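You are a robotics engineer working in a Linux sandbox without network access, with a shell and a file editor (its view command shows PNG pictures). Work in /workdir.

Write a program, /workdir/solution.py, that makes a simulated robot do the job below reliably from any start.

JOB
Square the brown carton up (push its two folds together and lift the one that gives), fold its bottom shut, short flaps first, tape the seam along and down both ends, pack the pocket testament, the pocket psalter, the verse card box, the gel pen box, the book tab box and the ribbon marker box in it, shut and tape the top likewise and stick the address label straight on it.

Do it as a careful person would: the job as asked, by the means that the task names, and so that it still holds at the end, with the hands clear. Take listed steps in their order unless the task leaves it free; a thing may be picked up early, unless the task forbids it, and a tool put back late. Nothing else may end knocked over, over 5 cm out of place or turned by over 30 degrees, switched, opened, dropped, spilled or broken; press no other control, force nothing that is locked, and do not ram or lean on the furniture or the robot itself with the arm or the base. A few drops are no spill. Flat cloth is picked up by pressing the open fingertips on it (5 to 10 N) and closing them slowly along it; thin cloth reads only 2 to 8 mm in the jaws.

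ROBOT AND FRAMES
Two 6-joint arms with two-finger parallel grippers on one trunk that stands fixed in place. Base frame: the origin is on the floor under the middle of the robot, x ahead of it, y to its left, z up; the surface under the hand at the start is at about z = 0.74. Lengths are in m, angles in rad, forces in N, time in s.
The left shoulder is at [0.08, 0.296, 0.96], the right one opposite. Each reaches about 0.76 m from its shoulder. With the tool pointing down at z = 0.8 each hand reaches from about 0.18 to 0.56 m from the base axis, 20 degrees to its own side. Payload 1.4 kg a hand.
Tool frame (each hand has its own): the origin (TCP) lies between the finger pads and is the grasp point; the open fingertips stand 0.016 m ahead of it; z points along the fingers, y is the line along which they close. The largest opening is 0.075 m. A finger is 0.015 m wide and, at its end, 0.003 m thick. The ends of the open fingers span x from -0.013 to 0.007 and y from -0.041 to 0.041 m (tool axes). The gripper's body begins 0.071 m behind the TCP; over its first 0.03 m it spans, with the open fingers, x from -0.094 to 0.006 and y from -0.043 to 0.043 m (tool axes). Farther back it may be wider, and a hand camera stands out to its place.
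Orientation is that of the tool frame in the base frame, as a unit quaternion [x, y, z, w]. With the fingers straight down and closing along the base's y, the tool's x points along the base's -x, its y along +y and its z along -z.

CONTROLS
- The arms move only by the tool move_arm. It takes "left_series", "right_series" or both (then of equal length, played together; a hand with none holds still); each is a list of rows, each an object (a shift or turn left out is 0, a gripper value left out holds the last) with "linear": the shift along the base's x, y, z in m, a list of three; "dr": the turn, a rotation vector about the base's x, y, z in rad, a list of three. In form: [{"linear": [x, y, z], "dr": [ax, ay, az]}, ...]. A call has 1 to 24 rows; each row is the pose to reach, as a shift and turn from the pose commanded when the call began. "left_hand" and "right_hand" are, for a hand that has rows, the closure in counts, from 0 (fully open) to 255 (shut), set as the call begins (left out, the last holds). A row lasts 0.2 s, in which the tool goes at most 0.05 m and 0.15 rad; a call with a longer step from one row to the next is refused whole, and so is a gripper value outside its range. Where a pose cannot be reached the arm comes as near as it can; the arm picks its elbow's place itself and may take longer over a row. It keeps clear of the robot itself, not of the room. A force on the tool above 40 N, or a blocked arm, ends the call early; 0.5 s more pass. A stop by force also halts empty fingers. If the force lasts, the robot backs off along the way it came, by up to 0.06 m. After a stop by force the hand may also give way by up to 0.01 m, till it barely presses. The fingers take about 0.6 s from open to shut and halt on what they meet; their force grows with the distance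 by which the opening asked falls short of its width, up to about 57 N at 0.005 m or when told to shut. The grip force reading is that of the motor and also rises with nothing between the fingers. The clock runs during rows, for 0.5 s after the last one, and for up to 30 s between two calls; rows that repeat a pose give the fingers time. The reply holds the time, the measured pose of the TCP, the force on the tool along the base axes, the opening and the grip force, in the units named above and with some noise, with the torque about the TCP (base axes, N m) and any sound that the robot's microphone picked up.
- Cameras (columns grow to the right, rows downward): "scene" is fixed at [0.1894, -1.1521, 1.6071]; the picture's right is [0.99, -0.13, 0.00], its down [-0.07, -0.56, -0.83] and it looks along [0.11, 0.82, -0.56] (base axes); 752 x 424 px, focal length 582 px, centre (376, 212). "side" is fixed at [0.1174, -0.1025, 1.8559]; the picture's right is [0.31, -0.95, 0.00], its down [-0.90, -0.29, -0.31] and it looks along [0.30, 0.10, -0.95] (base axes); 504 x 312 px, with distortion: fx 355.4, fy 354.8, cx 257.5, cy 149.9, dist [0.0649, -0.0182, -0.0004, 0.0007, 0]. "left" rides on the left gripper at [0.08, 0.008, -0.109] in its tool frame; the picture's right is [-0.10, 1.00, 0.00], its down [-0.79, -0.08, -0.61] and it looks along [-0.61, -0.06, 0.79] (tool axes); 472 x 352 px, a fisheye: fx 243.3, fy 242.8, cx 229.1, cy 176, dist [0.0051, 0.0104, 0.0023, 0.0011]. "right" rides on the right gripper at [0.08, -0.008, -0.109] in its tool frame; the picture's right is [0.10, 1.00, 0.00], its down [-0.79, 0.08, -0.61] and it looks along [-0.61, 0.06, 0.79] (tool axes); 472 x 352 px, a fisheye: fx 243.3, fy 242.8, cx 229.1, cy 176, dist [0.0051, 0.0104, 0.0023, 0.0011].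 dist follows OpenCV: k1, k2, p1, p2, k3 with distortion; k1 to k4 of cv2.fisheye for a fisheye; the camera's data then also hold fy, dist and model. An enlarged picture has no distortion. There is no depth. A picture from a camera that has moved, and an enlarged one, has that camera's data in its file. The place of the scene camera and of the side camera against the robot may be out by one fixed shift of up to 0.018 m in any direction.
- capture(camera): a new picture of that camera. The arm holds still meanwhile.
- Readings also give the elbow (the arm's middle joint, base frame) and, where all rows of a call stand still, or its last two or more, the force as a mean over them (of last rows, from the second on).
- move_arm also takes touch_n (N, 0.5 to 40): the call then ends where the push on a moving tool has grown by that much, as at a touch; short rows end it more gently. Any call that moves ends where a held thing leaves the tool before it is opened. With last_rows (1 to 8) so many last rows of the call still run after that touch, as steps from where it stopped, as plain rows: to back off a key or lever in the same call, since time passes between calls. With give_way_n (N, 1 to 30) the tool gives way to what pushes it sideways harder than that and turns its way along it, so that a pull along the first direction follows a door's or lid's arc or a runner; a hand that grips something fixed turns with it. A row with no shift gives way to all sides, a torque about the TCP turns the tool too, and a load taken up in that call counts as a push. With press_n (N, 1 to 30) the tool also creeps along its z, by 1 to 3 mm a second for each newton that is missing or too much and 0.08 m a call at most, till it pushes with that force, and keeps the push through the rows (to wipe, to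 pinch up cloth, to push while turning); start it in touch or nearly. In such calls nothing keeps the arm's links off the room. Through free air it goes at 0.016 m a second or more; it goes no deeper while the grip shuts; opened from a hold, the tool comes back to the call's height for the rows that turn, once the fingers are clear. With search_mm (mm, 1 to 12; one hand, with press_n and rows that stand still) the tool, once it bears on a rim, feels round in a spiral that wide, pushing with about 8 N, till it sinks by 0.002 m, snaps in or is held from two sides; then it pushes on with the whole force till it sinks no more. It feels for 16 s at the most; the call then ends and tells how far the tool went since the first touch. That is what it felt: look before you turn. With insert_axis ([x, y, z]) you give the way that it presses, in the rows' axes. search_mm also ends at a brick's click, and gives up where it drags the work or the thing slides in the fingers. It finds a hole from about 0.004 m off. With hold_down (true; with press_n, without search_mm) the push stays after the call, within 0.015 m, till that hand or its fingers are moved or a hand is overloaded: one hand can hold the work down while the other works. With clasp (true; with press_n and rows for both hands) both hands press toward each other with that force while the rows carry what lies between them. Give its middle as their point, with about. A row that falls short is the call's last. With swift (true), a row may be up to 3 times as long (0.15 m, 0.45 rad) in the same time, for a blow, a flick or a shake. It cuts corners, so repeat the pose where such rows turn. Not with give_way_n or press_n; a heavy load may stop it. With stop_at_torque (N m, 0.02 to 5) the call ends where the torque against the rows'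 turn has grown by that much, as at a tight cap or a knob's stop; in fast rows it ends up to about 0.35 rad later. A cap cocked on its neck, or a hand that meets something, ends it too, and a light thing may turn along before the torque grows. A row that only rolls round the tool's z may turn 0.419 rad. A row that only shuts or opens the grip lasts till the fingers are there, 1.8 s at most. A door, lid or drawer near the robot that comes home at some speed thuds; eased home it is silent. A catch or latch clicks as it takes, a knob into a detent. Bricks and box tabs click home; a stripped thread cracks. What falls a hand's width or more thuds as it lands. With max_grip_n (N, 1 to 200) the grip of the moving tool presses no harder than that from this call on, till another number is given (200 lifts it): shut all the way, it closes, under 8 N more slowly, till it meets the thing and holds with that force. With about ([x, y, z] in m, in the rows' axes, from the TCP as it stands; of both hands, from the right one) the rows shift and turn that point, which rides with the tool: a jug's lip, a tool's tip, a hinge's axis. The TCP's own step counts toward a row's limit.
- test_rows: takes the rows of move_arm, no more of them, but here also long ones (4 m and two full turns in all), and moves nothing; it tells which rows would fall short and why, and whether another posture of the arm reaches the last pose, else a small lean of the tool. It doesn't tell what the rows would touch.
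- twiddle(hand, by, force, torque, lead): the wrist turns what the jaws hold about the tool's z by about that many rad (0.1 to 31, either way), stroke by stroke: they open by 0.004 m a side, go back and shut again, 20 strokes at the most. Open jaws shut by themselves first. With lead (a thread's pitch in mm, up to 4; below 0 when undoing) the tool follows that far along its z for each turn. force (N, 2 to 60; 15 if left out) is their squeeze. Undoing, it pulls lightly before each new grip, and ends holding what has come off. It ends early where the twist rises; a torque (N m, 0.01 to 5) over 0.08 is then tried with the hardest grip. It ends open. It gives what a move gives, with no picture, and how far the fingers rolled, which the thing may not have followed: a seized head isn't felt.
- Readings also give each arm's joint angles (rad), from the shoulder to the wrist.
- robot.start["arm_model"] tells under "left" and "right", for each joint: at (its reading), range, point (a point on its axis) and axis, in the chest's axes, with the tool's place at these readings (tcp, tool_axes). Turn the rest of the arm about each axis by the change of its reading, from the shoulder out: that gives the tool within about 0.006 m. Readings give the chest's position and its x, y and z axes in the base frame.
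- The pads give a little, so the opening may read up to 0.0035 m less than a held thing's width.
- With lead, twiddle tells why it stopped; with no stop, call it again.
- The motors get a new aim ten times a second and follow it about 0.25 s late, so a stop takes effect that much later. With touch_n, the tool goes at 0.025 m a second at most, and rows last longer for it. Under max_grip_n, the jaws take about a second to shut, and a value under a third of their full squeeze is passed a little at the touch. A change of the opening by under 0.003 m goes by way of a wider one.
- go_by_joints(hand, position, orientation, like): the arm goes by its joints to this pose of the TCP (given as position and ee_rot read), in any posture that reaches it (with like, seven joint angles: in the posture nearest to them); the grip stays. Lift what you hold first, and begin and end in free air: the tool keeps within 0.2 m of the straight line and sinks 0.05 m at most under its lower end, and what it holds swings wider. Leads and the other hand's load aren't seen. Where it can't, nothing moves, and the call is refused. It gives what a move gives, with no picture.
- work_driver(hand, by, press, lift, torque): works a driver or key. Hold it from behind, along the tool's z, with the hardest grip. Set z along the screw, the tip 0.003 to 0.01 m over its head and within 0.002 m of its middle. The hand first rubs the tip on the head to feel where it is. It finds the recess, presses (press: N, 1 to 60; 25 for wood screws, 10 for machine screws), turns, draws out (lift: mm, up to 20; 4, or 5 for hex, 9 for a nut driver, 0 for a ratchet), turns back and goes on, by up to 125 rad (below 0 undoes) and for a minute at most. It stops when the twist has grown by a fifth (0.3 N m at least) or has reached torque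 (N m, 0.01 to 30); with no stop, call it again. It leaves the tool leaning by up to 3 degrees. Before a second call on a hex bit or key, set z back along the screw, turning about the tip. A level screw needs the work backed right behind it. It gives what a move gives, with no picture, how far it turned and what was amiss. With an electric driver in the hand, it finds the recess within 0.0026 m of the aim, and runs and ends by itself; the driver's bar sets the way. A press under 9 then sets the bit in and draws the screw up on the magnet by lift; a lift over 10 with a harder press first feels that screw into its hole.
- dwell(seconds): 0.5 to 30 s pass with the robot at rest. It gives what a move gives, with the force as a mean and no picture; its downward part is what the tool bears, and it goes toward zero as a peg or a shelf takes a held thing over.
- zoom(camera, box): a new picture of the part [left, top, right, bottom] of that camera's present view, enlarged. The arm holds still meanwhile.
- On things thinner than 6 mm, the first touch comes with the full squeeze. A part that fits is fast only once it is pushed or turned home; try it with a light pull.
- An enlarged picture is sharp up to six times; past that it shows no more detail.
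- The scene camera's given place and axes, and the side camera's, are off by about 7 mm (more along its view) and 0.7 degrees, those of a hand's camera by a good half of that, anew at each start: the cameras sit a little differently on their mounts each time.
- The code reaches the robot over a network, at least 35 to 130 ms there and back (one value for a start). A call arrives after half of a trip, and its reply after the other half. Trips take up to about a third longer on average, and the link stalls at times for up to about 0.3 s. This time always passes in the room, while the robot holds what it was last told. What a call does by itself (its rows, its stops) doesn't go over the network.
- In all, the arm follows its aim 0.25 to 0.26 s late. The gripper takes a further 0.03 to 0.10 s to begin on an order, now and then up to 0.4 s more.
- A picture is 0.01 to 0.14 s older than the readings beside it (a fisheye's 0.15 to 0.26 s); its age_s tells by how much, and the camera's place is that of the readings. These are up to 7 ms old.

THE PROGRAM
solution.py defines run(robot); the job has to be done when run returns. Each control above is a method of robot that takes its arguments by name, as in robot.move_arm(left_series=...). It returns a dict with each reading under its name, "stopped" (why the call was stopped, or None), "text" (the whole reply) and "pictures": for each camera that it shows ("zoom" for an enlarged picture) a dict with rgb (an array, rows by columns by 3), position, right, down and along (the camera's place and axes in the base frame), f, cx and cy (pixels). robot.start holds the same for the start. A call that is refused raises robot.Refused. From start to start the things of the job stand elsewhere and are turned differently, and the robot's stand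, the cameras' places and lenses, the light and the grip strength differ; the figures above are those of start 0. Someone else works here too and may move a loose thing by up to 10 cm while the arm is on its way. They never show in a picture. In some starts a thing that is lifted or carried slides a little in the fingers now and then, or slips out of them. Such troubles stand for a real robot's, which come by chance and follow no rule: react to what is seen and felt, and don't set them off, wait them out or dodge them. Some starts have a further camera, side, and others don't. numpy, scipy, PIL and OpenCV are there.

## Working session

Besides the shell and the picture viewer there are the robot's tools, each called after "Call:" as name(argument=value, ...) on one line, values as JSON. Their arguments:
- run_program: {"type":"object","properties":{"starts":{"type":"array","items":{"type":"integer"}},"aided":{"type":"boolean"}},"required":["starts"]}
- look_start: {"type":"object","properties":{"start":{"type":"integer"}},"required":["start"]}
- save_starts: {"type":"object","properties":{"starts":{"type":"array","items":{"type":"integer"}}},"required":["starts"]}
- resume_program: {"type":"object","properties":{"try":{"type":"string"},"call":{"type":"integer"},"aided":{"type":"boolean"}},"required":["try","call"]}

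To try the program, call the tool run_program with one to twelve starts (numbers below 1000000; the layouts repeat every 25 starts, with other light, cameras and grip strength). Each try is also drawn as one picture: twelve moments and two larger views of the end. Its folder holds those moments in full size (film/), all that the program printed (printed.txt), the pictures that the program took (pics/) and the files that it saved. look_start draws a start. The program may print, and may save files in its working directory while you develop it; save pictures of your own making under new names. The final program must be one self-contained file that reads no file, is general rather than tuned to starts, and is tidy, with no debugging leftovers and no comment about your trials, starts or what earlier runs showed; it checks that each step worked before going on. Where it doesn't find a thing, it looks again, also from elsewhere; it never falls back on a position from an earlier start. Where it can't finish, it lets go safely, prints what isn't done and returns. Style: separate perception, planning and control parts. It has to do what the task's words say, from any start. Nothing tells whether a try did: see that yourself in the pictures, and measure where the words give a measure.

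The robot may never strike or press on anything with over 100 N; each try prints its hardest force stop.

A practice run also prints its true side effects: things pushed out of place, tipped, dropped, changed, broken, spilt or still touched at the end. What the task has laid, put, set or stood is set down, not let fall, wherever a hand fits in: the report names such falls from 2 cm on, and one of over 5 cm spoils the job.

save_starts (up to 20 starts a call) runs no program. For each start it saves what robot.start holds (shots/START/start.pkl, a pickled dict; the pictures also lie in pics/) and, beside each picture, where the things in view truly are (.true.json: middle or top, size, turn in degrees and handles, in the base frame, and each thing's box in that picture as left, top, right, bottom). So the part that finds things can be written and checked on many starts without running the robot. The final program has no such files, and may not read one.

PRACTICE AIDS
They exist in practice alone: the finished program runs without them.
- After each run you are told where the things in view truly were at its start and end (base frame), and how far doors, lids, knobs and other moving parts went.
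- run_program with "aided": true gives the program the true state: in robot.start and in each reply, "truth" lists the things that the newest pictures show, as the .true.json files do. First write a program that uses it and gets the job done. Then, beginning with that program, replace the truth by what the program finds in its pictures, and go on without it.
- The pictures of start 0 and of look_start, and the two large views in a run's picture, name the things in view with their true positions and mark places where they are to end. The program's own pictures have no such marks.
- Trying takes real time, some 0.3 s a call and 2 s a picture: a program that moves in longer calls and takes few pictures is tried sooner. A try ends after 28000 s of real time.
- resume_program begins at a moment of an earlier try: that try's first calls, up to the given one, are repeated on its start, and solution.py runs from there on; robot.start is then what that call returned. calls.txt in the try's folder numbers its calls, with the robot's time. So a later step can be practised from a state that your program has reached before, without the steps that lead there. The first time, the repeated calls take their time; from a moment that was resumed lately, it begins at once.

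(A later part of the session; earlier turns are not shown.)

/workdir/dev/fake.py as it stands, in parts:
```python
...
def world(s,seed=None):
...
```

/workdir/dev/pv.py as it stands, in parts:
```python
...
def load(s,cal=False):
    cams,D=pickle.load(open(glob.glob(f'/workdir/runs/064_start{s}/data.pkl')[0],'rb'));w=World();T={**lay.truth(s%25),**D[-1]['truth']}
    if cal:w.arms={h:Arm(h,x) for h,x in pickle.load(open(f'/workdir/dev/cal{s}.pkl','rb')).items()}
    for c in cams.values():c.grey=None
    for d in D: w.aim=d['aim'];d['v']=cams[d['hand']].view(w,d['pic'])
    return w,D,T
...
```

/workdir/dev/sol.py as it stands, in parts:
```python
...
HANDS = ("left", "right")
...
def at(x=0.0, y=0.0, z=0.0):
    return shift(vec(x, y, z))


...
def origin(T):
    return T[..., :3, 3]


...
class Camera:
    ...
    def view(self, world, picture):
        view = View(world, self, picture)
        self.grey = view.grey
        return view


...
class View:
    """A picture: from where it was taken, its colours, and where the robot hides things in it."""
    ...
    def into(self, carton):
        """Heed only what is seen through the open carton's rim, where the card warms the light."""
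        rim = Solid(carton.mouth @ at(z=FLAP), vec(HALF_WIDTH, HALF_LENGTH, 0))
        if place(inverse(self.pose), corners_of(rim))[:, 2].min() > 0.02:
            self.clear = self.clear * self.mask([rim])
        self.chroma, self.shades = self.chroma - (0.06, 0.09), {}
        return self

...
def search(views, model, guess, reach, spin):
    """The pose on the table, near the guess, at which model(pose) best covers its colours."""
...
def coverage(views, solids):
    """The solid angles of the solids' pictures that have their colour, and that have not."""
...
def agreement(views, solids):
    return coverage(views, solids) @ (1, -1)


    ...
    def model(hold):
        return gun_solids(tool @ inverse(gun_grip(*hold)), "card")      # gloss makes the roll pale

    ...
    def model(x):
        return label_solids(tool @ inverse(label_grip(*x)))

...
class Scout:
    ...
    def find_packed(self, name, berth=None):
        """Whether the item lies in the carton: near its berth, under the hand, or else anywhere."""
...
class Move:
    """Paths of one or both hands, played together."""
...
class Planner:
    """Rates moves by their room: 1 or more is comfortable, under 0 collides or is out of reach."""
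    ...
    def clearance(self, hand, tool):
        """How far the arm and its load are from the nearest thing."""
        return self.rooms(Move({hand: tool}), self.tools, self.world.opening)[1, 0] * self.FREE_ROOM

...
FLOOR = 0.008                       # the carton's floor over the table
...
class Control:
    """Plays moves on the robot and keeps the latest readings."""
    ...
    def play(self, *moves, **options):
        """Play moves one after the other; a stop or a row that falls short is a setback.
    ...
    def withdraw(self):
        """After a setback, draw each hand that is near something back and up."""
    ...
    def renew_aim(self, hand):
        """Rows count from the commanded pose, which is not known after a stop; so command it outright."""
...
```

```bash
cd /workdir; tools/ed <<'E'
cut('60','    def withdraw(self):','    def renew_aim','''    def withdraw(self):
        """After a setback, let each hand that is near something stop pushing, and draw it back and up."""
        for hand in sorted(HANDS, key=lambda hand: hand not in self.world.load):
            tool = self.world.tool(hand)
            if self.at_work[hand] or Planner(self.world).clearance(hand, tool) < 0.03:
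                x, y, z = origin(self.tool(hand)) - origin(tool)
                back = at(x, y, max(z, 0)) @ tool @ at(z=0 if hand in self.world.load else -0.03)
                with suppress(Setback):
                    self.play(Move({hand: at(z=[0.01, 0.07]) @ back}, 0.015))
            self.renew_aim(hand)

''')
E
tools/build; cat > /tmp/p.py <<'E'
import pickle,glob
from sol import *
R=[]
for f in sorted(glob.glob('runs/099_start*/see_*find_packed.pkl')):
    D=pickle.load(open(f,'rb'));name=D['args'][0];model=partial(item_solids,name)
    w=pickle.loads(D['pics'][0]['world']);g=w.carton.ground
    V=[pickle.loads(p['cam']).view(pickle.loads(p['world']),p['pic']).into(w.carton) for p in D['pics']]
    P=[search(V,model,g@D['args'][1],.04,30)] if len(D['args'])>1 else [search(V,model,g@at(z=FLOOR+z),.06,90) for z in(0,.022,.044)]
    r,wr=coverage(V,model(max(P,key=lambda p:agreement(V,model(p)))))
    if r<3*wr or len(D['args'])<2:print(f[14:26],name,len(D['args']),'%.4f %.4f'%(r,wr),r>.002+.7*wr)
E
tools/py /tmp/p.py; LIM=0.2 tools/dryall 22 24; tools/sol "tries=3"
```

```text
430/see_0399 gel pen box 1 0.0166 0.0434 False
436/see_0363 pocket testament 2 0.0000 0.0472 False
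436/see_0382 pocket testament 1 0.0000 0.1031 False
440/see_0370 pocket testament 2 0.0002 0.1076 False
440/see_0387 pocket testament 1 0.0000 0.0373 False
440/see_0429 gel pen box 2 0.0682 0.0316 True
442/see_0413 gel pen box 2 0.0391 0.0236 True
449/see_0396 gel pen box 1 0.0117 0.0461 False
449/see_0436 book tab box 2 0.0629 0.0362 True
449/see_0454 book tab box 1 0.0077 0.0009 True
449/see_0486 book tab box 1 0.0301 0.0004 True
449/see_0513 pocket psalter 2 0.1120 0.1326 True
449/see_0537 verse card box 2 0.1525 0.1020 True
22 [ 0.498 -0.058] drag110 drag85 ABABAB
24 [0.352 0.022] carry0.near:r.free=-0.07(body/gun) drag60 ABABAB
```

Call:
run_program(starts=[472,474,460,462,470,473,452,461,466,468,455,457], aided=true)

```text
start 472: the program ran to its end; ended at 1723 s after 797 calls; force stops 0; side effects: none; picture: runs/100_start472/film.png
truly, at the start (base frame, m): brown carton middle [0.498, -0.058, 0.742], turned -90.0 degrees; pocket testament middle [0.441, 0.155, 0.752], turned 123.0 degrees; brown carton inside top [0.453, -0.057, 0.818], turned -90.0 degrees; pocket psalter middle [0.432, 0.267, 0.749], turned -135.0 degrees; verse card box middle [0.568, 0.145, 0.752], turned -108.0 degrees; gel pen box middle [0.666, 0.083, 0.751], turned -176.0 degrees; book tab box middle [0.577, 0.238, 0.75], turned -137.0 degrees; ribbon marker box middle [0.739, 0.265, 0.75], turned -100.0 degrees; address label middle [0.494, -0.53, 0.815], turned -101.0 degrees; brown carton front bottom flap middle [0.409, -0.057, 0.742], turned to 0.0 degrees (shut 90.0, open 0.0); brown carton left bottom flap middle [0.413, -0.022, 0.748], turned to 0.0 degrees (shut 90.0, open 0.0); brown carton back bottom flap middle [0.407, -0.207, 0.751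], turned to 0.0 degrees (shut 90.0, open 0.0); brown carton left wall middle [0.498, -0.023, 0.748], turned to 2.0 degrees (shut 90.0, open 0.0); brown carton right bottom flap middle [0.411, -0.242, 0.744], turned to -0.0 degrees (shut 90.0, open 0.0); brown carton back wall middle [0.496, -0.208, 0.751], turned to 178.0 degrees (shut 90.0, open 0.0); brown carton right wall middle [0.496, -0.243, 0.744], turned to 2.0 degrees (shut 90.0, open 0.0)
truly, at the end (base frame, m): brown carton middle [0.522, -0.086, 0.792], turned -94.0 degrees; pocket testament middle [0.411, -0.137, 0.759], turned -4.0 degrees; brown carton inside top [0.445, -0.081, 0.748], turned -94.0 degrees; pocket psalter middle [0.415, -0.141, 0.78], turned 176.0 degrees; verse card box middle [0.411, -0.141, 0.801], turned 178.0 degrees; gel pen box middle [0.483, -0.088, 0.787], turned 177.0 degrees; book tab box middle [0.474, -0.149, 0.777], turned 177.0 degrees; ribbon marker box middle [0.481, -0.137, 0.757], turned 177.0 degrees; address label middle [0.406, -0.078, 0.845], turned -4.0 degrees; brown carton right top flap middle [0.439, -0.157, 0.839], turned to 89.9 degrees (shut 90.0, open 0.0); brown carton back top flap middle [0.406, -0.084, 0.843], turned to 90.2 degrees (shut 90.0, open 0.0); brown carton left top flap middle [0.451, -0.01, 0.839], turned to 90.0 degrees (shut 90.0, open 0.0); brown carton right wall middle [0.438, -0.195, 0.792], turned to 87.7 degrees (shut 90.0, open 0.0); brown carton back wall middle [0.368, -0.082, 0.792], turned to 92.3 degrees (shut 90.0, open 0.0); brown carton left wall middle [0.452, 0.028, 0.792], turned to 87.7 degrees (shut 90.0, open 0.0); brown carton front top flap middle [0.484, -0.083, 0.843], turned to 90.1 degrees (shut 90.0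, open 0.0)
truly, parts that move: brown carton front bottom flap turns from 90 (shut) to 0 (open) degrees: 0 at the start, 0 to 90.4 on the way, 90 at the end; brown carton left bottom flap turns from 90 (shut) to 0 (open) degrees: 0 at the start, 0 to 149.7 on the way, 89.7 at the end; brown carton back bottom flap turns from 90 (shut) to 0 (open) degrees: 0 at the start, 0 to 90.4 on the way, 90 at the end; brown carton left wall turns from 90 (shut) to 0 (open) degrees: 2 at the start, 2 to 116.4 on the way, 87.7 at the end; brown carton right bottom flap turns from 90 (shut) to 0 (open) degrees: -0 at the start, -0 to 153.7 on the way, 89.7 at the end; brown carton back wall turns from 90 (shut) to 0 (open) degrees: 178 at the start, 45 to 178 on the way, 92.3 at the end; brown carton right wall turns from 90 (shut) to 0 (open) degrees: 2 at the start, 2 to 135.1 on the way, 87.7 at the end; brown carton back top flap turns from 90 (shut) to 0 (open) degrees: 0 at the start, -0.3 to 90.8 on the way, 90.2 at the end

start 474: the program ran to its end; ended at 1532 s after 714 calls; force stops 0; side effects: none; picture: runs/100_start474/film.png
truly, at the start (base frame, m): brown carton middle [0.352, 0.022, 0.742], turned -91.0 degrees; pocket testament middle [0.24, 0.23, 0.752], turned -2.0 degrees; brown carton inside top [0.307, 0.023, 0.818], turned -91.0 degrees; pocket psalter middle [0.219, 0.343, 0.749], turned 179.0 degrees; verse card box middle [0.372, 0.2, 0.752], turned -91.0 degrees; gel pen box middle [0.478, 0.24, 0.751], turned 179.0 degrees; book tab box middle [0.412, 0.3, 0.75], turned 11.0 degrees; ribbon marker box middle [0.607, 0.318, 0.75], turned 78.0 degrees; address label middle [0.305, -0.494, 0.815], turned -93.0 degrees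; brown carton front bottom flap middle [0.263, 0.024, 0.742], turned to 0.0 degrees (shut 90.0, open 0.0); brown carton left bottom flap middle [0.267, 0.059, 0.748], turned to 0.0 degrees (shut 90.0, open 0.0); brown carton left wall middle [0.352, 0.057, 0.748], turned to 2.0 degrees (shut 90.0, open 0.0); brown carton back bottom flap middle [0.259, -0.126, 0.751], turned to 0.0 degrees (shut 90.0, open 0.0); brown carton back wall middle [0.348, -0.128, 0.751], turned to 178.0 degrees (shut 90.0, open 0.0); brown carton right bottom flap middle [0.263, -0.161, 0.744], turned to -0.0 degrees (shut 90.0, open 0.0); brown carton left top flap middle [0.437, 0.055, 0.748], turned to 0.0 degrees (shut 90.0, open 0.0)
truly, at the end (base frame, m): brown carton middle [0.478, -0.029, 0.792], turned -92.0 degrees; pocket testament middle [0.365, -0.087, 0.759], turned 0.0 degrees; brown carton inside top [0.401, -0.025, 0.748], turned -92.0 degrees; pocket psalter middle [0.366, -0.086, 0.78], turned -1.0 degrees; verse card box middle [0.365, -0.082, 0.801], turned 177.0 degrees; gel pen box middle [0.431, -0.051, 0.758], turned -2.0 degrees; book tab box middle [0.43, -0.091, 0.799], turned -2.0 degrees; ribbon marker box middle [0.432, -0.084, 0.779], turned -2.0 degrees; address label middle [0.36, -0.022, 0.845], turned -2.0 degrees; brown carton right top flap middle [0.397, -0.102, 0.839], turned to 90.0 degrees (shut 90.0, open 0.0); brown carton back top flap middle [0.362, -0.03, 0.843], turned to 90.3 degrees (shut 90.0, open 0.0); brown carton left top flap middle [0.405, 0.045, 0.839], turned to 90.2 degrees (shut 90.0, open 0.0); brown carton right wall middle [0.396, -0.14, 0.792], turned to 87.8 degrees (shut 90.0, open 0.0); brown carton back wall middle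 [0.324, -0.028, 0.792], turned to 92.2 degrees (shut 90.0, open 0.0); brown carton front top flap middle [0.44, -0.027, 0.843], turned to 90.2 degrees (shut 90.0, open 0.0); brown carton left wall middle [0.406, 0.083, 0.792], turned to 87.8 degrees (shut 90.0, open 0.0)
truly, parts that move: brown carton front bottom flap turns from 90 (shut) to 0 (open) degrees: 0 at the start, 0 to 90.4 on the way, 90 at the end; brown carton left bottom flap turns from 90 (shut) to 0 (open) degrees: 0 at the start, 0 to 151.2 on the way, 89.7 at the end; brown carton left wall turns from 90 (shut) to 0 (open) degrees: 2 at the start, 2 to 135.1 on the way, 87.8 at the end; brown carton back bottom flap turns from 90 (shut) to 0 (open) degrees: 0 at the start, 0 to 90.4 on the way, 90 at the end; brown carton back wall turns from 90 (shut) to 0 (open) degrees: 178 at the start, 45 to 178 on the way, 92.2 at the end; brown carton right bottom flap turns from 90 (shut) to 0 (open) degrees: -0 at the start, -0 to 154.5 on the way, 89.7 at the end; brown carton left top flap turns from 90 (shut) to 0 (open) degrees: 0 at the start, 0 to 152.4 on the way, 90.2 at the end; brown carton right wall turns from 90 (shut) to 0 (open) degrees: 2 at the start, 2 to 135.1 on the way, 87.8 at the end

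start 460: the program ran to its end; ended at 1508 s after 701 calls; force stops 0; side effects: pocket testament was let fall 3 cm into its place; pocket psalter was let fall 3 cm into its place; picture: runs/100_start460/film.png
truly, at the start (base frame, m): brown carton middle [0.387, -0.009, 0.742], turned -100.0 degrees; pocket testament middle [0.304, 0.186, 0.752], turned -78.0 degrees; brown carton inside top [0.343, -0.001, 0.818], turned -100.0 degrees; pocket psalter middle [0.255, 0.299, 0.749], turned 80.0 degrees; verse card box middle [0.423, 0.167, 0.752], turned -91.0 degrees; gel pen box middle [0.547, 0.259, 0.751], turned -179.0 degrees; book tab box middle [0.431, 0.303, 0.75], turned -149.0 degrees; ribbon marker box middle [0.648, 0.311, 0.75], turned -68.0 degrees; address label middle [0.446, -0.493, 0.815], turned -92.0 degrees; brown carton back bottom flap middle [0.274, -0.142, 0.751], turned to 0.0 degrees (shut 90.0, open 0.0); brown carton back wall middle [0.362, -0.157, 0.751], turned to 178.0 degrees (shut 90.0, open 0.0); brown carton front bottom flap middle [0.3, 0.006, 0.742], turned to 0.0 degrees (shut 90.0, open 0.0); brown carton right bottom flap middle [0.272, -0.177, 0.744], turned to -0.0 degrees (shut 90.0, open 0.0); brown carton right wall middle [0.356, -0.192, 0.744], turned to 2.0 degrees (shut 90.0, open 0.0); brown carton left bottom flap middle [0.309, 0.04, 0.748], turned to 0.0 degrees (shut 90.0, open 0.0); brown carton left wall middle [0.393, 0.026, 0.748], turned to 2.0 degrees (shut 90.0, open 0.0)
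truly, at the end (base frame, m): brown carton middle [0.494, -0.016, 0.792], turned -91.0 degrees; pocket testament middle [0.384, -0.074, 0.777], turned 178.0 degrees; brown carton inside top [0.418, -0.014, 0.748], turned -91.0 degrees; pocket psalter middle [0.384, -0.075, 0.756], turned -1.0 degrees; verse card box middle [0.385, -0.075, 0.801], turned 178.0 degrees; gel pen box middle [0.448, -0.053, 0.758], turned -180.0 degrees; book tab box middle [0.451, -0.073, 0.799], turned -179.0 degrees; ribbon marker box middle [0.449, -0.075, 0.779], turned 179.0 degrees; address label middle [0.376, -0.012, 0.845], turned -1.0 degrees; brown carton right top flap middle [0.414, -0.091, 0.839], turned to 90.0 degrees (shut 90.0, open 0.0); brown carton back top flap middle [0.379, -0.02, 0.843], turned to 90.3 degrees (shut 90.0, open 0.0); brown carton left top flap middle [0.421, 0.056, 0.839], turned to 90.2 degrees (shut 90.0, open 0.0); brown carton right wall middle [0.415, -0.129, 0.792], turned to 87.4 degrees (shut 90.0, open 0.0); brown carton back wall middle [0.341, -0.019, 0.792], turned to 92.6 degrees (shut 90.0, open 0.0); brown carton front top flap middle [0.456, -0.015, 0.843], turned to 90.2 degrees (shut 90.0, open 0.0); brown carton left wall middle [0.42, 0.095, 0.792], turned to 87.4 degrees (shut 90.0, open 0.0)
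truly, parts that move: brown carton back bottom flap turns from 90 (shut) to 0 (open) degrees: 0 at the start, 0 to 90.4 on the way, 90 at the end; brown carton back wall turns from 90 (shut) to 0 (open) degrees: 178 at the start, 45 to 178 on the way, 92.6 at the end; brown carton front bottom flap turns from 90 (shut) to 0 (open) degrees: 0 at the start, 0 to 90.4 on the way, 90 at the end; brown carton right bottom flap turns from 90 (shut) to 0 (open) degrees: -0 at the start, -0 to 153.5 on the way, 89.7 at the end; brown carton right wall turns from 90 (shut) to 0 (open) degrees: 2 at the start, 2 to 135.1 on the way, 87.4 at the end; brown carton left bottom flap turns from 90 (shut) to 0 (open) degrees: 0 at the start, 0 to 152.2 on the way, 89.7 at the end; brown carton left wall turns from 90 (shut) to 0 (open) degrees: 2 at the start, 2 to 113.2 on the way, 87.4 at the end; brown carton back top flap turns from 90 (shut) to 0 (open) degrees: 0 at the start, 0 to 90.8 on the way, 90.3 at the end

start 462: the program ran to its end; ended at 1543 s after 701 calls; force stops 0; side effects: none; picture: runs/100_start462/film.png
truly, at the start (base frame, m): brown carton middle [0.389, 0.088, 0.742], turned -77.0 degrees; pocket testament middle [0.319, 0.254, 0.752], turned -84.0 degrees; brown carton inside top [0.345, 0.078, 0.818], turned -77.0 degrees; pocket psalter middle [0.335, 0.352, 0.749], turned -117.0 degrees; verse card box middle [0.432, 0.259, 0.752], turned -90.0 degrees; gel pen box middle [0.565, 0.36, 0.751], turned -9.0 degrees; book tab box middle [0.471, 0.387, 0.75], turned 179.0 degrees; ribbon marker box middle [0.659, 0.241, 0.75], turned -103.0 degrees; address label middle [0.388, -0.429, 0.815], turned -101.0 degrees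; brown carton back bottom flap middle [0.336, -0.078, 0.751], turned to 0.0 degrees (shut 90.0, open 0.0); brown carton front bottom flap middle [0.302, 0.068, 0.742], turned to 0.0 degrees (shut 90.0, open 0.0); brown carton left bottom flap middle [0.298, 0.103, 0.748], turned to 0.0 degrees (shut 90.0, open 0.0); brown carton back wall middle [0.422, -0.058, 0.751], turned to 178.0 degrees (shut 90.0, open 0.0); brown carton left wall middle [0.381, 0.122, 0.748], turned to 2.0 degrees (shut 90.0, open 0.0); brown carton right wall middle [0.43, -0.093, 0.744], turned to 2.0 degrees (shut 90.0, open 0.0); brown carton left top flap middle [0.463, 0.141, 0.748], turned to 0.0 degrees (shut 90.0, open 0.0)
truly, at the end (base frame, m): brown carton middle [0.478, 0.017, 0.792], turned -89.0 degrees; pocket testament middle [0.368, -0.039, 0.759], turned -175.0 degrees; brown carton inside top [0.401, 0.016, 0.748], turned -89.0 degrees; pocket psalter middle [0.375, -0.038, 0.78], turned -179.0 degrees; verse card box middle [0.372, -0.044, 0.801], turned -178.0 degrees; gel pen box middle [0.436, -0.022, 0.758], turned -178.0 degrees; book tab box middle [0.438, -0.048, 0.799], turned 1.0 degrees; ribbon marker box middle [0.439, -0.042, 0.779], turned -179.0 degrees; address label middle [0.362, 0.017, 0.845], turned 1.0 degrees; brown carton right top flap middle [0.401, -0.059, 0.839], turned to 90.0 degrees (shut 90.0, open 0.0); brown carton left top flap middle [0.4, 0.088, 0.839], turned to 90.6 degrees (shut 90.0, open 0.0); brown carton back top flap middle [0.362, 0.012, 0.843], turned to 90.3 degrees (shut 90.0, open 0.0); brown carton right wall middle [0.403, -0.098, 0.792], turned to 88.8 degrees (shut 90.0, open 0.0); brown carton back wall middle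 [0.324, 0.012, 0.792], turned to 91.2 degrees (shut 90.0, open 0.0); brown carton left wall middle [0.399, 0.126, 0.792], turned to 88.8 degrees (shut 90.0, open 0.0); brown carton front top flap middle [0.439, 0.016, 0.843], turned to 90.2 degrees (shut 90.0, open 0.0)
truly, parts that move: brown carton back bottom flap turns from 90 (shut) to 0 (open) degrees: 0 at the start, 0 to 90.6 on the way, 90 at the end; brown carton front bottom flap turns from 90 (shut) to 0 (open) degrees: 0 at the start, 0 to 90.5 on the way, 90 at the end; brown carton left bottom flap turns from 90 (shut) to 0 (open) degrees: 0 at the start, 0 to 151.1 on the way, 89.7 at the end; brown carton back wall turns from 90 (shut) to 0 (open) degrees: 178 at the start, 45 to 178 on the way, 91.2 at the end; brown carton left wall turns from 90 (shut) to 0 (open) degrees: 2 at the start, 2 to 114 on the way, 88.8 at the end; brown carton right wall turns from 90 (shut) to 0 (open) degrees: 2 at the start, 2 to 135.1 on the way, 88.8 at the end; brown carton left top flap turns from 90 (shut) to 0 (open) degrees: 0 at the start, 0 to 153 on the way, 90.6 at the end; brown carton front top flap turns from 90 (shut) to 0 (open) degrees: 0 at the start, -2.7 to 90.4 on the way, 90.2 at the end

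start 470: the program ran to its end; ended at 1518 s after 702 calls; force stops 0; side effects: none; picture: runs/100_start470/film.png
truly, at the start (base frame, m): brown carton middle [0.391, -0.035, 0.742], turned -83.0 degrees; pocket testament middle [0.367, 0.148, 0.752], turned -90.0 degrees; brown carton inside top [0.347, -0.041, 0.818], turned -83.0 degrees; pocket psalter middle [0.338, 0.266, 0.749], turned 145.0 degrees; verse card box middle [0.467, 0.167, 0.752], turned -20.0 degrees; gel pen box middle [0.569, 0.195, 0.751], turned 179.0 degrees; book tab box middle [0.446, 0.273, 0.75], turned -112.0 degrees; ribbon marker box middle [0.688, 0.202, 0.75], turned -148.0 degrees; address label middle [0.415, -0.531, 0.815], turned -98.0 degrees; brown carton front bottom flap middle [0.303, -0.046, 0.742], turned to 0.0 degrees (shut 90.0, open 0.0); brown carton left bottom flap middle [0.302, -0.011, 0.748], turned to 0.0 degrees (shut 90.0, open 0.0); brown carton back bottom flap middle [0.322, -0.195, 0.751], turned to 0.0 degrees (shut 90.0, open 0.0); brown carton left wall middle [0.387, 0.0, 0.748], turned to 2.0 degrees (shut 90.0, open 0.0); brown carton back wall middle [0.41, -0.184, 0.751], turned to 178.0 degrees (shut 90.0, open 0.0); brown carton right wall middle [0.414, -0.219, 0.744], turned to 2.0 degrees (shut 90.0, open 0.0); brown carton left top flap middle [0.471, 0.01, 0.748], turned to 0.0 degrees (shut 90.0, open 0.0)
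truly, at the end (base frame, m): brown carton middle [0.498, -0.038, 0.792], turned -92.0 degrees; pocket testament middle [0.387, -0.092, 0.759], turned 179.0 degrees; brown carton inside top [0.422, -0.035, 0.748], turned -92.0 degrees; pocket psalter middle [0.389, -0.095, 0.78], turned -1.0 degrees; verse card box middle [0.389, -0.094, 0.801], turned -2.0 degrees; gel pen box middle [0.455, -0.065, 0.758], turned 178.0 degrees; book tab box middle [0.454, -0.098, 0.799], turned 178.0 degrees; ribbon marker box middle [0.453, -0.09, 0.779], turned 179.0 degrees; address label middle [0.383, -0.033, 0.845], turned -2.0 degrees; brown carton right top flap middle [0.417, -0.112, 0.839], turned to 90.0 degrees (shut 90.0, open 0.0); brown carton back top flap middle [0.383, -0.04, 0.843], turned to 90.3 degrees (shut 90.0, open 0.0); brown carton left top flap middle [0.426, 0.035, 0.838], turned to 91.5 degrees (shut 90.0, open 0.0); brown carton right wall middle [0.417, -0.15, 0.792], turned to 87.5 degrees (shut 90.0, open 0.0); brown carton left wall middle [0.425, 0.073, 0.792], turned to 87.5 degrees (shut 90.0, open 0.0); brown carton back wall middle [0.345, -0.039, 0.792], turned to 92.5 degrees (shut 90.0, open 0.0); brown carton front top flap middle [0.46, -0.037, 0.843], turned to 90.2 degrees (shut 90.0, open 0.0)
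truly, parts that move: brown carton front bottom flap turns from 90 (shut) to 0 (open) degrees: 0 at the start, 0 to 90.3 on the way, 90 at the end; brown carton left bottom flap turns from 90 (shut) to 0 (open) degrees: 0 at the start, 0 to 150.9 on the way, 89.7 at the end; brown carton back bottom flap turns from 90 (shut) to 0 (open) degrees: 0 at the start, 0 to 90.4 on the way, 90 at the end; brown carton left wall turns from 90 (shut) to 0 (open) degrees: 2 at the start, 2 to 135.1 on the way, 87.5 at the end; brown carton back wall turns from 90 (shut) to 0 (open) degrees: 178 at the start, 45 to 178 on the way, 92.5 at the end; brown carton right wall turns from 90 (shut) to 0 (open) degrees: 2 at the start, 2 to 135.1 on the way, 87.5 at the end; brown carton left top flap turns from 90 (shut) to 0 (open) degrees: 0 at the start, 0 to 154.7 on the way, 91.5 at the end; brown carton back top flap turns from 90 (shut) to 0 (open) degrees: 0 at the start, 0 to 90.8 on the way, 90.3 at the end

start 473: the program ran to its end; ended at 1592 s after 718 calls; force stops 0; side effects: none; picture: runs/100_start473/film.png
truly, at the start (base frame, m): brown carton middle [0.387, -0.08, 0.742], turned -90.0 degrees; pocket testament middle [0.264, 0.099, 0.752], turned -75.0 degrees; brown carton inside top [0.342, -0.08, 0.818], turned -90.0 degrees; pocket psalter middle [0.284, 0.227, 0.749], turned -29.0 degrees; verse card box middle [0.403, 0.105, 0.752], turned 20.0 degrees; gel pen box middle [0.519, 0.145, 0.751], turned 179.0 degrees; book tab box middle [0.408, 0.26, 0.75], turned 53.0 degrees; ribbon marker box middle [0.622, 0.113, 0.75], turned 75.0 degrees; address label middle [0.335, -0.575, 0.815], turned -90.0 degrees; brown carton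 front bottom flap middle [0.298, -0.08, 0.742], turned to 0.0 degrees (shut 90.0, open 0.0); brown carton left bottom flap middle [0.302, -0.045, 0.748], turned to 0.0 degrees (shut 90.0, open 0.0); brown carton left wall middle [0.387, -0.045, 0.748], turned to 2.0 degrees (shut 90.0, open 0.0); brown carton back bottom flap middle [0.298, -0.23, 0.751], turned to 0.0 degrees (shut 90.0, open 0.0); brown carton back wall middle [0.387, -0.23, 0.751], turned to 178.0 degrees (shut 90.0, open 0.0); brown carton left top flap middle [0.472, -0.045, 0.748], turned to 0.0 degrees (shut 90.0, open 0.0); brown carton front top flap middle [0.476, -0.08, 0.742], turned to 0.0 degrees (shut 90.0, open 0.0)
truly, at the end (base frame, m): brown carton middle [0.515, -0.101, 0.792], turned -95.0 degrees; pocket testament middle [0.404, -0.14, 0.801], turned 174.0 degrees; brown carton inside top [0.438, -0.094, 0.748], turned -95.0 degrees; pocket psalter middle [0.405, -0.15, 0.756], turned 175.0 degrees; verse card box middle [0.406, -0.153, 0.777], turned -5.0 degrees; gel pen box middle [0.472, -0.127, 0.758], turned 176.0 degrees; book tab box middle [0.47, -0.157, 0.799], turned -4.0 degrees; ribbon marker box middle [0.473, -0.152, 0.779], turned -5.0 degrees; address label middle [0.401, -0.091, 0.845], turned -5.0 degrees; brown carton right top flap middle [0.43, -0.17, 0.839], turned to 90.0 degrees (shut 90.0, open 0.0); brown carton left top flap middle [0.446, -0.023, 0.839], turned to 90.0 degrees (shut 90.0, open 0.0); brown carton back top flap middle [0.399, -0.096, 0.843], turned to 90.3 degrees (shut 90.0, open 0.0); brown carton right wall middle [0.428, -0.208, 0.792], turned to 87.7 degrees (shut 90.0, open 0.0); brown carton left wall middle [0.448, 0.015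, 0.792], turned to 87.7 degrees (shut 90.0, open 0.0); brown carton back wall middle [0.361, -0.092, 0.792], turned to 92.3 degrees (shut 90.0, open 0.0); brown carton front top flap middle [0.477, -0.097, 0.843], turned to 90.2 degrees (shut 90.0, open 0.0)
truly, parts that move: brown carton front bottom flap turns from 90 (shut) to 0 (open) degrees: 0 at the start, 0 to 90.4 on the way, 90 at the end; brown carton left bottom flap turns from 90 (shut) to 0 (open) degrees: 0 at the start, 0 to 156.4 on the way, 89.7 at the end; brown carton left wall turns from 90 (shut) to 0 (open) degrees: 2 at the start, 2 to 135.1 on the way, 87.7 at the end; brown carton back bottom flap turns from 90 (shut) to 0 (open) degrees: 0 at the start, 0 to 90.4 on the way, 90 at the end; brown carton back wall turns from 90 (shut) to 0 (open) degrees: 178 at the start, 45 to 178 on the way, 92.3 at the end; brown carton left top flap turns from 90 (shut) to 0 (open) degrees: 0 at the start, 0 to 151 on the way, 90 at the end; brown carton front top flap turns from 90 (shut) to 0 (open) degrees: 0 at the start, -5.3 to 90.3 on the way, 90.2 at the end; brown carton back top flap turns from 90 (shut) to 0 (open) degrees: 0 at the start, -0.3 to 90.9 on the way, 90.3 at the end

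start 452: the program ran to its end; ended at 1656 s after 779 calls; force stops 3, the hardest at 57 N; side effects: none; picture: runs/100_start452/film.png
truly, at the start (base frame, m): brown carton middle [0.424, 0.054, 0.742], turned -81.0 degrees; pocket testament middle [0.356, 0.241, 0.752], turned -110.0 degrees; brown carton inside top [0.38, 0.047, 0.818], turned -81.0 degrees; pocket psalter middle [0.368, 0.376, 0.749], turned -19.0 degrees; verse card box middle [0.54, 0.312, 0.752], turned -97.0 degrees; gel pen box middle [0.662, 0.327, 0.751], turned -8.0 degrees; book tab box middle [0.481, 0.404, 0.75], turned 71.0 degrees; ribbon marker box middle [0.476, 0.24, 0.75], turned -83.0 degrees; address label middle [0.394, -0.435, 0.815], turned -97.0 degrees; brown carton back bottom flap middle [0.36, -0.108, 0.751], turned to 0.0 degrees (shut 90.0, open 0.0); brown carton front bottom flap middle [0.336, 0.04, 0.742], turned to 0.0 degrees (shut 90.0, open 0.0); brown carton left bottom flap middle [0.335, 0.076, 0.748], turned to 0.0 degrees (shut 90.0, open 0.0); brown carton back wall middle [0.447, -0.094, 0.751], turned to 178.0 degrees (shut 90.0, open 0.0); brown carton left wall middle [0.418, 0.089, 0.748], turned to 2.0 degrees (shut 90.0, open 0.0); brown carton back top flap middle [0.535, -0.08, 0.751], turned to 0.0 degrees (shut 90.0, open 0.0); brown carton left top flap middle [0.502, 0.102, 0.748], turned to 0.0 degrees (shut 90.0, open 0.0)
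truly, at the end (base frame, m): brown carton middle [0.483, -0.185, 0.792], turned -93.0 degrees; pocket testament middle [0.369, -0.209, 0.758], turned 173.0 degrees; brown carton inside top [0.406, -0.181, 0.748], turned -93.0 degrees; pocket psalter middle [0.374, -0.2, 0.779], turned 173.0 degrees; verse card box middle [0.368, -0.194, 0.799], turned 174.0 degrees; gel pen box middle [0.444, -0.147, 0.784], turned 175.0 degrees; book tab box middle [0.444, -0.174, 0.771], turned -1.0 degrees; ribbon marker box middle [0.431, -0.231, 0.758], turned 174.0 degrees; address label middle [0.394, -0.435, 0.815], turned -97.0 degrees; brown carton left top flap middle [0.412, -0.11, 0.838], turned to 91.0 degrees (shut 90.0, open 0.0); brown carton right top flap middle [0.4, -0.257, 0.839], turned to 90.0 degrees (shut 90.0, open 0.0); brown carton back top flap middle [0.367, -0.185, 0.843], turned to 90.2 degrees (shut 90.0, open 0.0); brown carton left wall middle [0.412, -0.072, 0.792], turned to 87.6 degrees (shut 90.0, open 0.0); brown carton back wall middle [0.329, -0.182, 0.792], turned to 92.4 degrees (shut 90.0, open 0.0); brown carton right wall middle [0.399, -0.296, 0.792], turned to 87.6 degrees (shut 90.0, open 0.0); brown carton front top flap middle [0.445, -0.183, 0.843], turned to 90.3 degrees (shut 90.0, open 0.0)
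truly, parts that move: brown carton back bottom flap turns from 90 (shut) to 0 (open) degrees: 0 at the start, 0 to 90.4 on the way, 90 at the end; brown carton front bottom flap turns from 90 (shut) to 0 (open) degrees: 0 at the start, 0 to 90.4 on the way, 90 at the end; brown carton left bottom flap turns from 90 (shut) to 0 (open) degrees: 0 at the start, 0 to 156.8 on the way, 89.7 at the end; brown carton back wall turns from 90 (shut) to 0 (open) degrees: 178 at the start, 45 to 178 on the way, 92.4 at the end; brown carton left wall turns from 90 (shut) to 0 (open) degrees: 2 at the start, 2 to 135.1 on the way, 87.6 at the end; brown carton back top flap turns from 90 (shut) to 0 (open) degrees: 0 at the start, 0 to 90.8 on the way, 90.2 at the end; brown carton left top flap turns from 90 (shut) to 0 (open) degrees: 0 at the start, 0 to 154.3 on the way, 91 at the end; brown carton right bottom flap turns from 90 (shut) to 0 (open) degrees: -0 at the start, -0 to 154.2 on the way, 89.7 at the end

start 461: the program ran to its end; ended at 1500 s after 696 calls; force stops 0; side effects: none; picture: runs/100_start461/film.png
truly, at the start (base frame, m): brown carton middle [0.487, 0.12, 0.742], turned -90.0 degrees; pocket testament middle [0.4, 0.324, 0.752], turned 95.0 degrees; brown carton inside top [0.442, 0.12, 0.818], turned -90.0 degrees; pocket psalter middle [0.359, 0.419, 0.749], turned -61.0 degrees; verse card box middle [0.519, 0.305, 0.752], turned -92.0 degrees; gel pen box middle [0.66, 0.439, 0.751], turned 104.0 degrees; book tab box middle [0.534, 0.433, 0.75], turned -29.0 degrees; ribbon marker box middle [0.699, 0.314, 0.75], turned -58.0 degrees; address label middle [0.435, -0.375, 0.815], turned -90.0 degrees; brown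 carton back bottom flap middle [0.398, -0.03, 0.751], turned to 0.0 degrees (shut 90.0, open 0.0); brown carton front bottom flap middle [0.398, 0.12, 0.742], turned to 0.0 degrees (shut 90.0, open 0.0); brown carton left bottom flap middle [0.402, 0.155, 0.748], turned to 0.0 degrees (shut 90.0, open 0.0); brown carton back wall middle [0.487, -0.03, 0.751], turned to 178.0 degrees (shut 90.0, open 0.0); brown carton left wall middle [0.487, 0.155, 0.748], turned to 2.0 degrees (shut 90.0, open 0.0); brown carton back top flap middle [0.576, -0.03, 0.751], turned to 0.0 degrees (shut 90.0, open 0.0); brown carton front top flap middle [0.576, 0.12, 0.742], turned to 0.0 degrees (shut 90.0, open 0.0)
truly, at the end (base frame, m): brown carton middle [0.508, 0.027, 0.792], turned -91.0 degrees; pocket testament middle [0.402, -0.028, 0.759], turned 1.0 degrees; brown carton inside top [0.432, 0.028, 0.748], turned -91.0 degrees; pocket psalter middle [0.403, -0.034, 0.78], turned -180.0 degrees; verse card box middle [0.401, -0.032, 0.801], turned -180.0 degrees; gel pen box middle [0.465, -0.012, 0.758], turned 2.0 degrees; book tab box middle [0.468, -0.034, 0.799], turned -179.0 degrees; ribbon marker box middle [0.469, -0.027, 0.779], turned -179.0 degrees; address label middle [0.391, 0.029, 0.845], turned -1.0 degrees; brown carton right top flap middle [0.429, -0.049, 0.839], turned to 90.0 degrees (shut 90.0, open 0.0); brown carton back top flap middle [0.393, 0.022, 0.843], turned to 90.3 degrees (shut 90.0, open 0.0); brown carton left top flap middle [0.434, 0.098, 0.838], turned to 91.5 degrees (shut 90.0, open 0.0); brown carton right wall middle [0.431, -0.087, 0.792], turned to 87.5 degrees (shut 90.0, open 0.0); brown carton back wall middle [0.355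, 0.022, 0.792], turned to 92.5 degrees (shut 90.0, open 0.0); brown carton front top flap middle [0.47, 0.028, 0.843], turned to 90.1 degrees (shut 90.0, open 0.0); brown carton left wall middle [0.432, 0.137, 0.792], turned to 87.5 degrees (shut 90.0, open 0.0)
truly, parts that move: brown carton back bottom flap turns from 90 (shut) to 0 (open) degrees: 0 at the start, 0 to 90.4 on the way, 90 at the end; brown carton front bottom flap turns from 90 (shut) to 0 (open) degrees: 0 at the start, 0 to 90.4 on the way, 90 at the end; brown carton left bottom flap turns from 90 (shut) to 0 (open) degrees: 0 at the start, 0 to 152.1 on the way, 89.7 at the end; brown carton back wall turns from 90 (shut) to 0 (open) degrees: 178 at the start, 45 to 178 on the way, 92.5 at the end; brown carton left wall turns from 90 (shut) to 0 (open) degrees: 2 at the start, 2 to 115.6 on the way, 87.5 at the end; brown carton back top flap turns from 90 (shut) to 0 (open) degrees: 0 at the start, 0 to 90.8 on the way, 90.3 at the end; brown carton front top flap turns from 90 (shut) to 0 (open) degrees: 0 at the start, -1.6 to 90.4 on the way, 90.1 at the end; brown carton right bottom flap turns from 90 (shut) to 0 (open) degrees: -0 at the start, -0 to 154.2 on the way, 89.7 at the end

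start 466: the program ran to its end; ended at 847 s after 376 calls; force stops 0; side effects: none; picture: runs/100_start466/film.png
truly, at the start (base frame, m): brown carton middle [0.485, -0.019, 0.742], turned -74.0 degrees; pocket testament middle [0.394, 0.157, 0.752], turned -72.0 degrees; brown carton inside top [0.443, -0.031, 0.818], turned -74.0 degrees; pocket psalter middle [0.376, 0.296, 0.749], turned -94.0 degrees; verse card box middle [0.52, 0.205, 0.752], turned -95.0 degrees; gel pen box middle [0.694, 0.162, 0.751], turned 91.0 degrees; book tab box middle [0.487, 0.297, 0.75], turned 67.0 degrees; ribbon marker box middle [0.752, 0.254, 0.75], turned 134.0 degrees; address label middle [0.503, -0.534, 0.815], turned -90.0 degrees; brown carton left bottom flap middle [0.394, -0.008, 0.748], turned to 0.0 degrees (shut 90.0, open 0.0); brown carton left wall middle [0.476, 0.015, 0.748], turned to 2.0 degrees (shut 90.0, open 0.0); brown carton front bottom flap middle [0.4, -0.043, 0.742], turned to 0.1 degrees (shut 90.0, open 0.0); brown carton left top flap middle [0.557, 0.039, 0.748], turned to 0.0 degrees (shut 90.0, open 0.0); brown carton front top flap middle [0.571, 0.006, 0.742], turned to 0.0 degrees (shut 90.0, open 0.0); brown carton back bottom flap middle [0.441, -0.187, 0.751], turned to 0.0 degrees (shut 90.0, open 0.0); brown carton right bottom flap middle [0.455, -0.22, 0.744], turned to -0.0 degrees (shut 90.0, open 0.0)
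truly, at the end (base frame, m): brown carton middle [0.309, -0.115, 0.866], turned -49.0 degrees; pocket testament middle [0.392, 0.202, 0.752], turned -68.0 degrees; brown carton inside top [0.367, -0.064, 0.911], turned -49.0 degrees; pocket psalter middle [0.376, 0.296, 0.749], turned -94.0 degrees; verse card box middle [0.52, 0.205, 0.752], turned -95.0 degrees; gel pen box middle [0.694, 0.162, 0.751], turned 91.0 degrees; book tab box middle [0.487, 0.297, 0.75], turned 67.0 degrees; ribbon marker box middle [0.752, 0.254, 0.75], turned 134.0 degrees; address label middle [0.503, -0.534, 0.815], turned -90.0 degrees; brown carton front bottom flap middle [0.29, -0.132, 0.945], turned to -42.4 degrees (shut 90.0, open 0.0); brown carton left bottom flap middle [0.319, -0.012, 0.914], turned to 89.0 degrees (shut 90.0, open 0.0); brown carton left wall middle [0.295, 0.017, 0.866], turned to 87.4 degrees (shut 90.0, open 0.0); brown carton back bottom flap middle [0.407, -0.038, 0.942], turned to 49.6 degrees (shut 90.0, open 0.0); brown carton right bottom flap middle [0.419, -0.121, 0.912], turned to 91.8 degrees (shut 90.0, open 0.0); brown carton right wall middle [0.443, -0.15, 0.866], turned to 87.4 degrees (shut 90.0, open 0.0); brown carton back wall middle [0.429, -0.018, 0.866], turned to 92.6 degrees (shut 90.0, open 0.0)
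truly, parts that move: brown carton left bottom flap turns from 90 (shut) to 0 (open) degrees: 0 at the start, 0 to 150.2 on the way, 89 at the end; brown carton left wall turns from 90 (shut) to 0 (open) degrees: 2 at the start, 2 to 116.7 on the way, 87.4 at the end; brown carton front bottom flap turns from 90 (shut) to 0 (open) degrees: 0.1 at the start, -75.9 to 1.5 on the way, -42.4 at the end; brown carton left top flap turns from 90 (shut) to 0 (open) degrees: 0 at the start, 0 to 4 on the way, 1.3 at the end; brown carton front top flap turns from 90 (shut) to 0 (open) degrees: 0 at the start, -1.8 to 14.4 on the way, 7 at the end; brown carton back bottom flap turns from 90 (shut) to 0 (open) degrees: 0 at the start, 0 to 91.9 on the way, 49.6 at the end; brown carton right bottom flap turns from 90 (shut) to 0 (open) degrees: -0 at the start, -0 to 155.5 on the way, 91.8 at the end; brown carton back wall turns from 90 (shut) to 0 (open) degrees: 178 at the start, 45 to 178 on the way, 92.6 at the end

start 468: the program ran to its end; ended at 1555 s after 704 calls; force stops 0; side effects: none; picture: runs/100_start468/film.png
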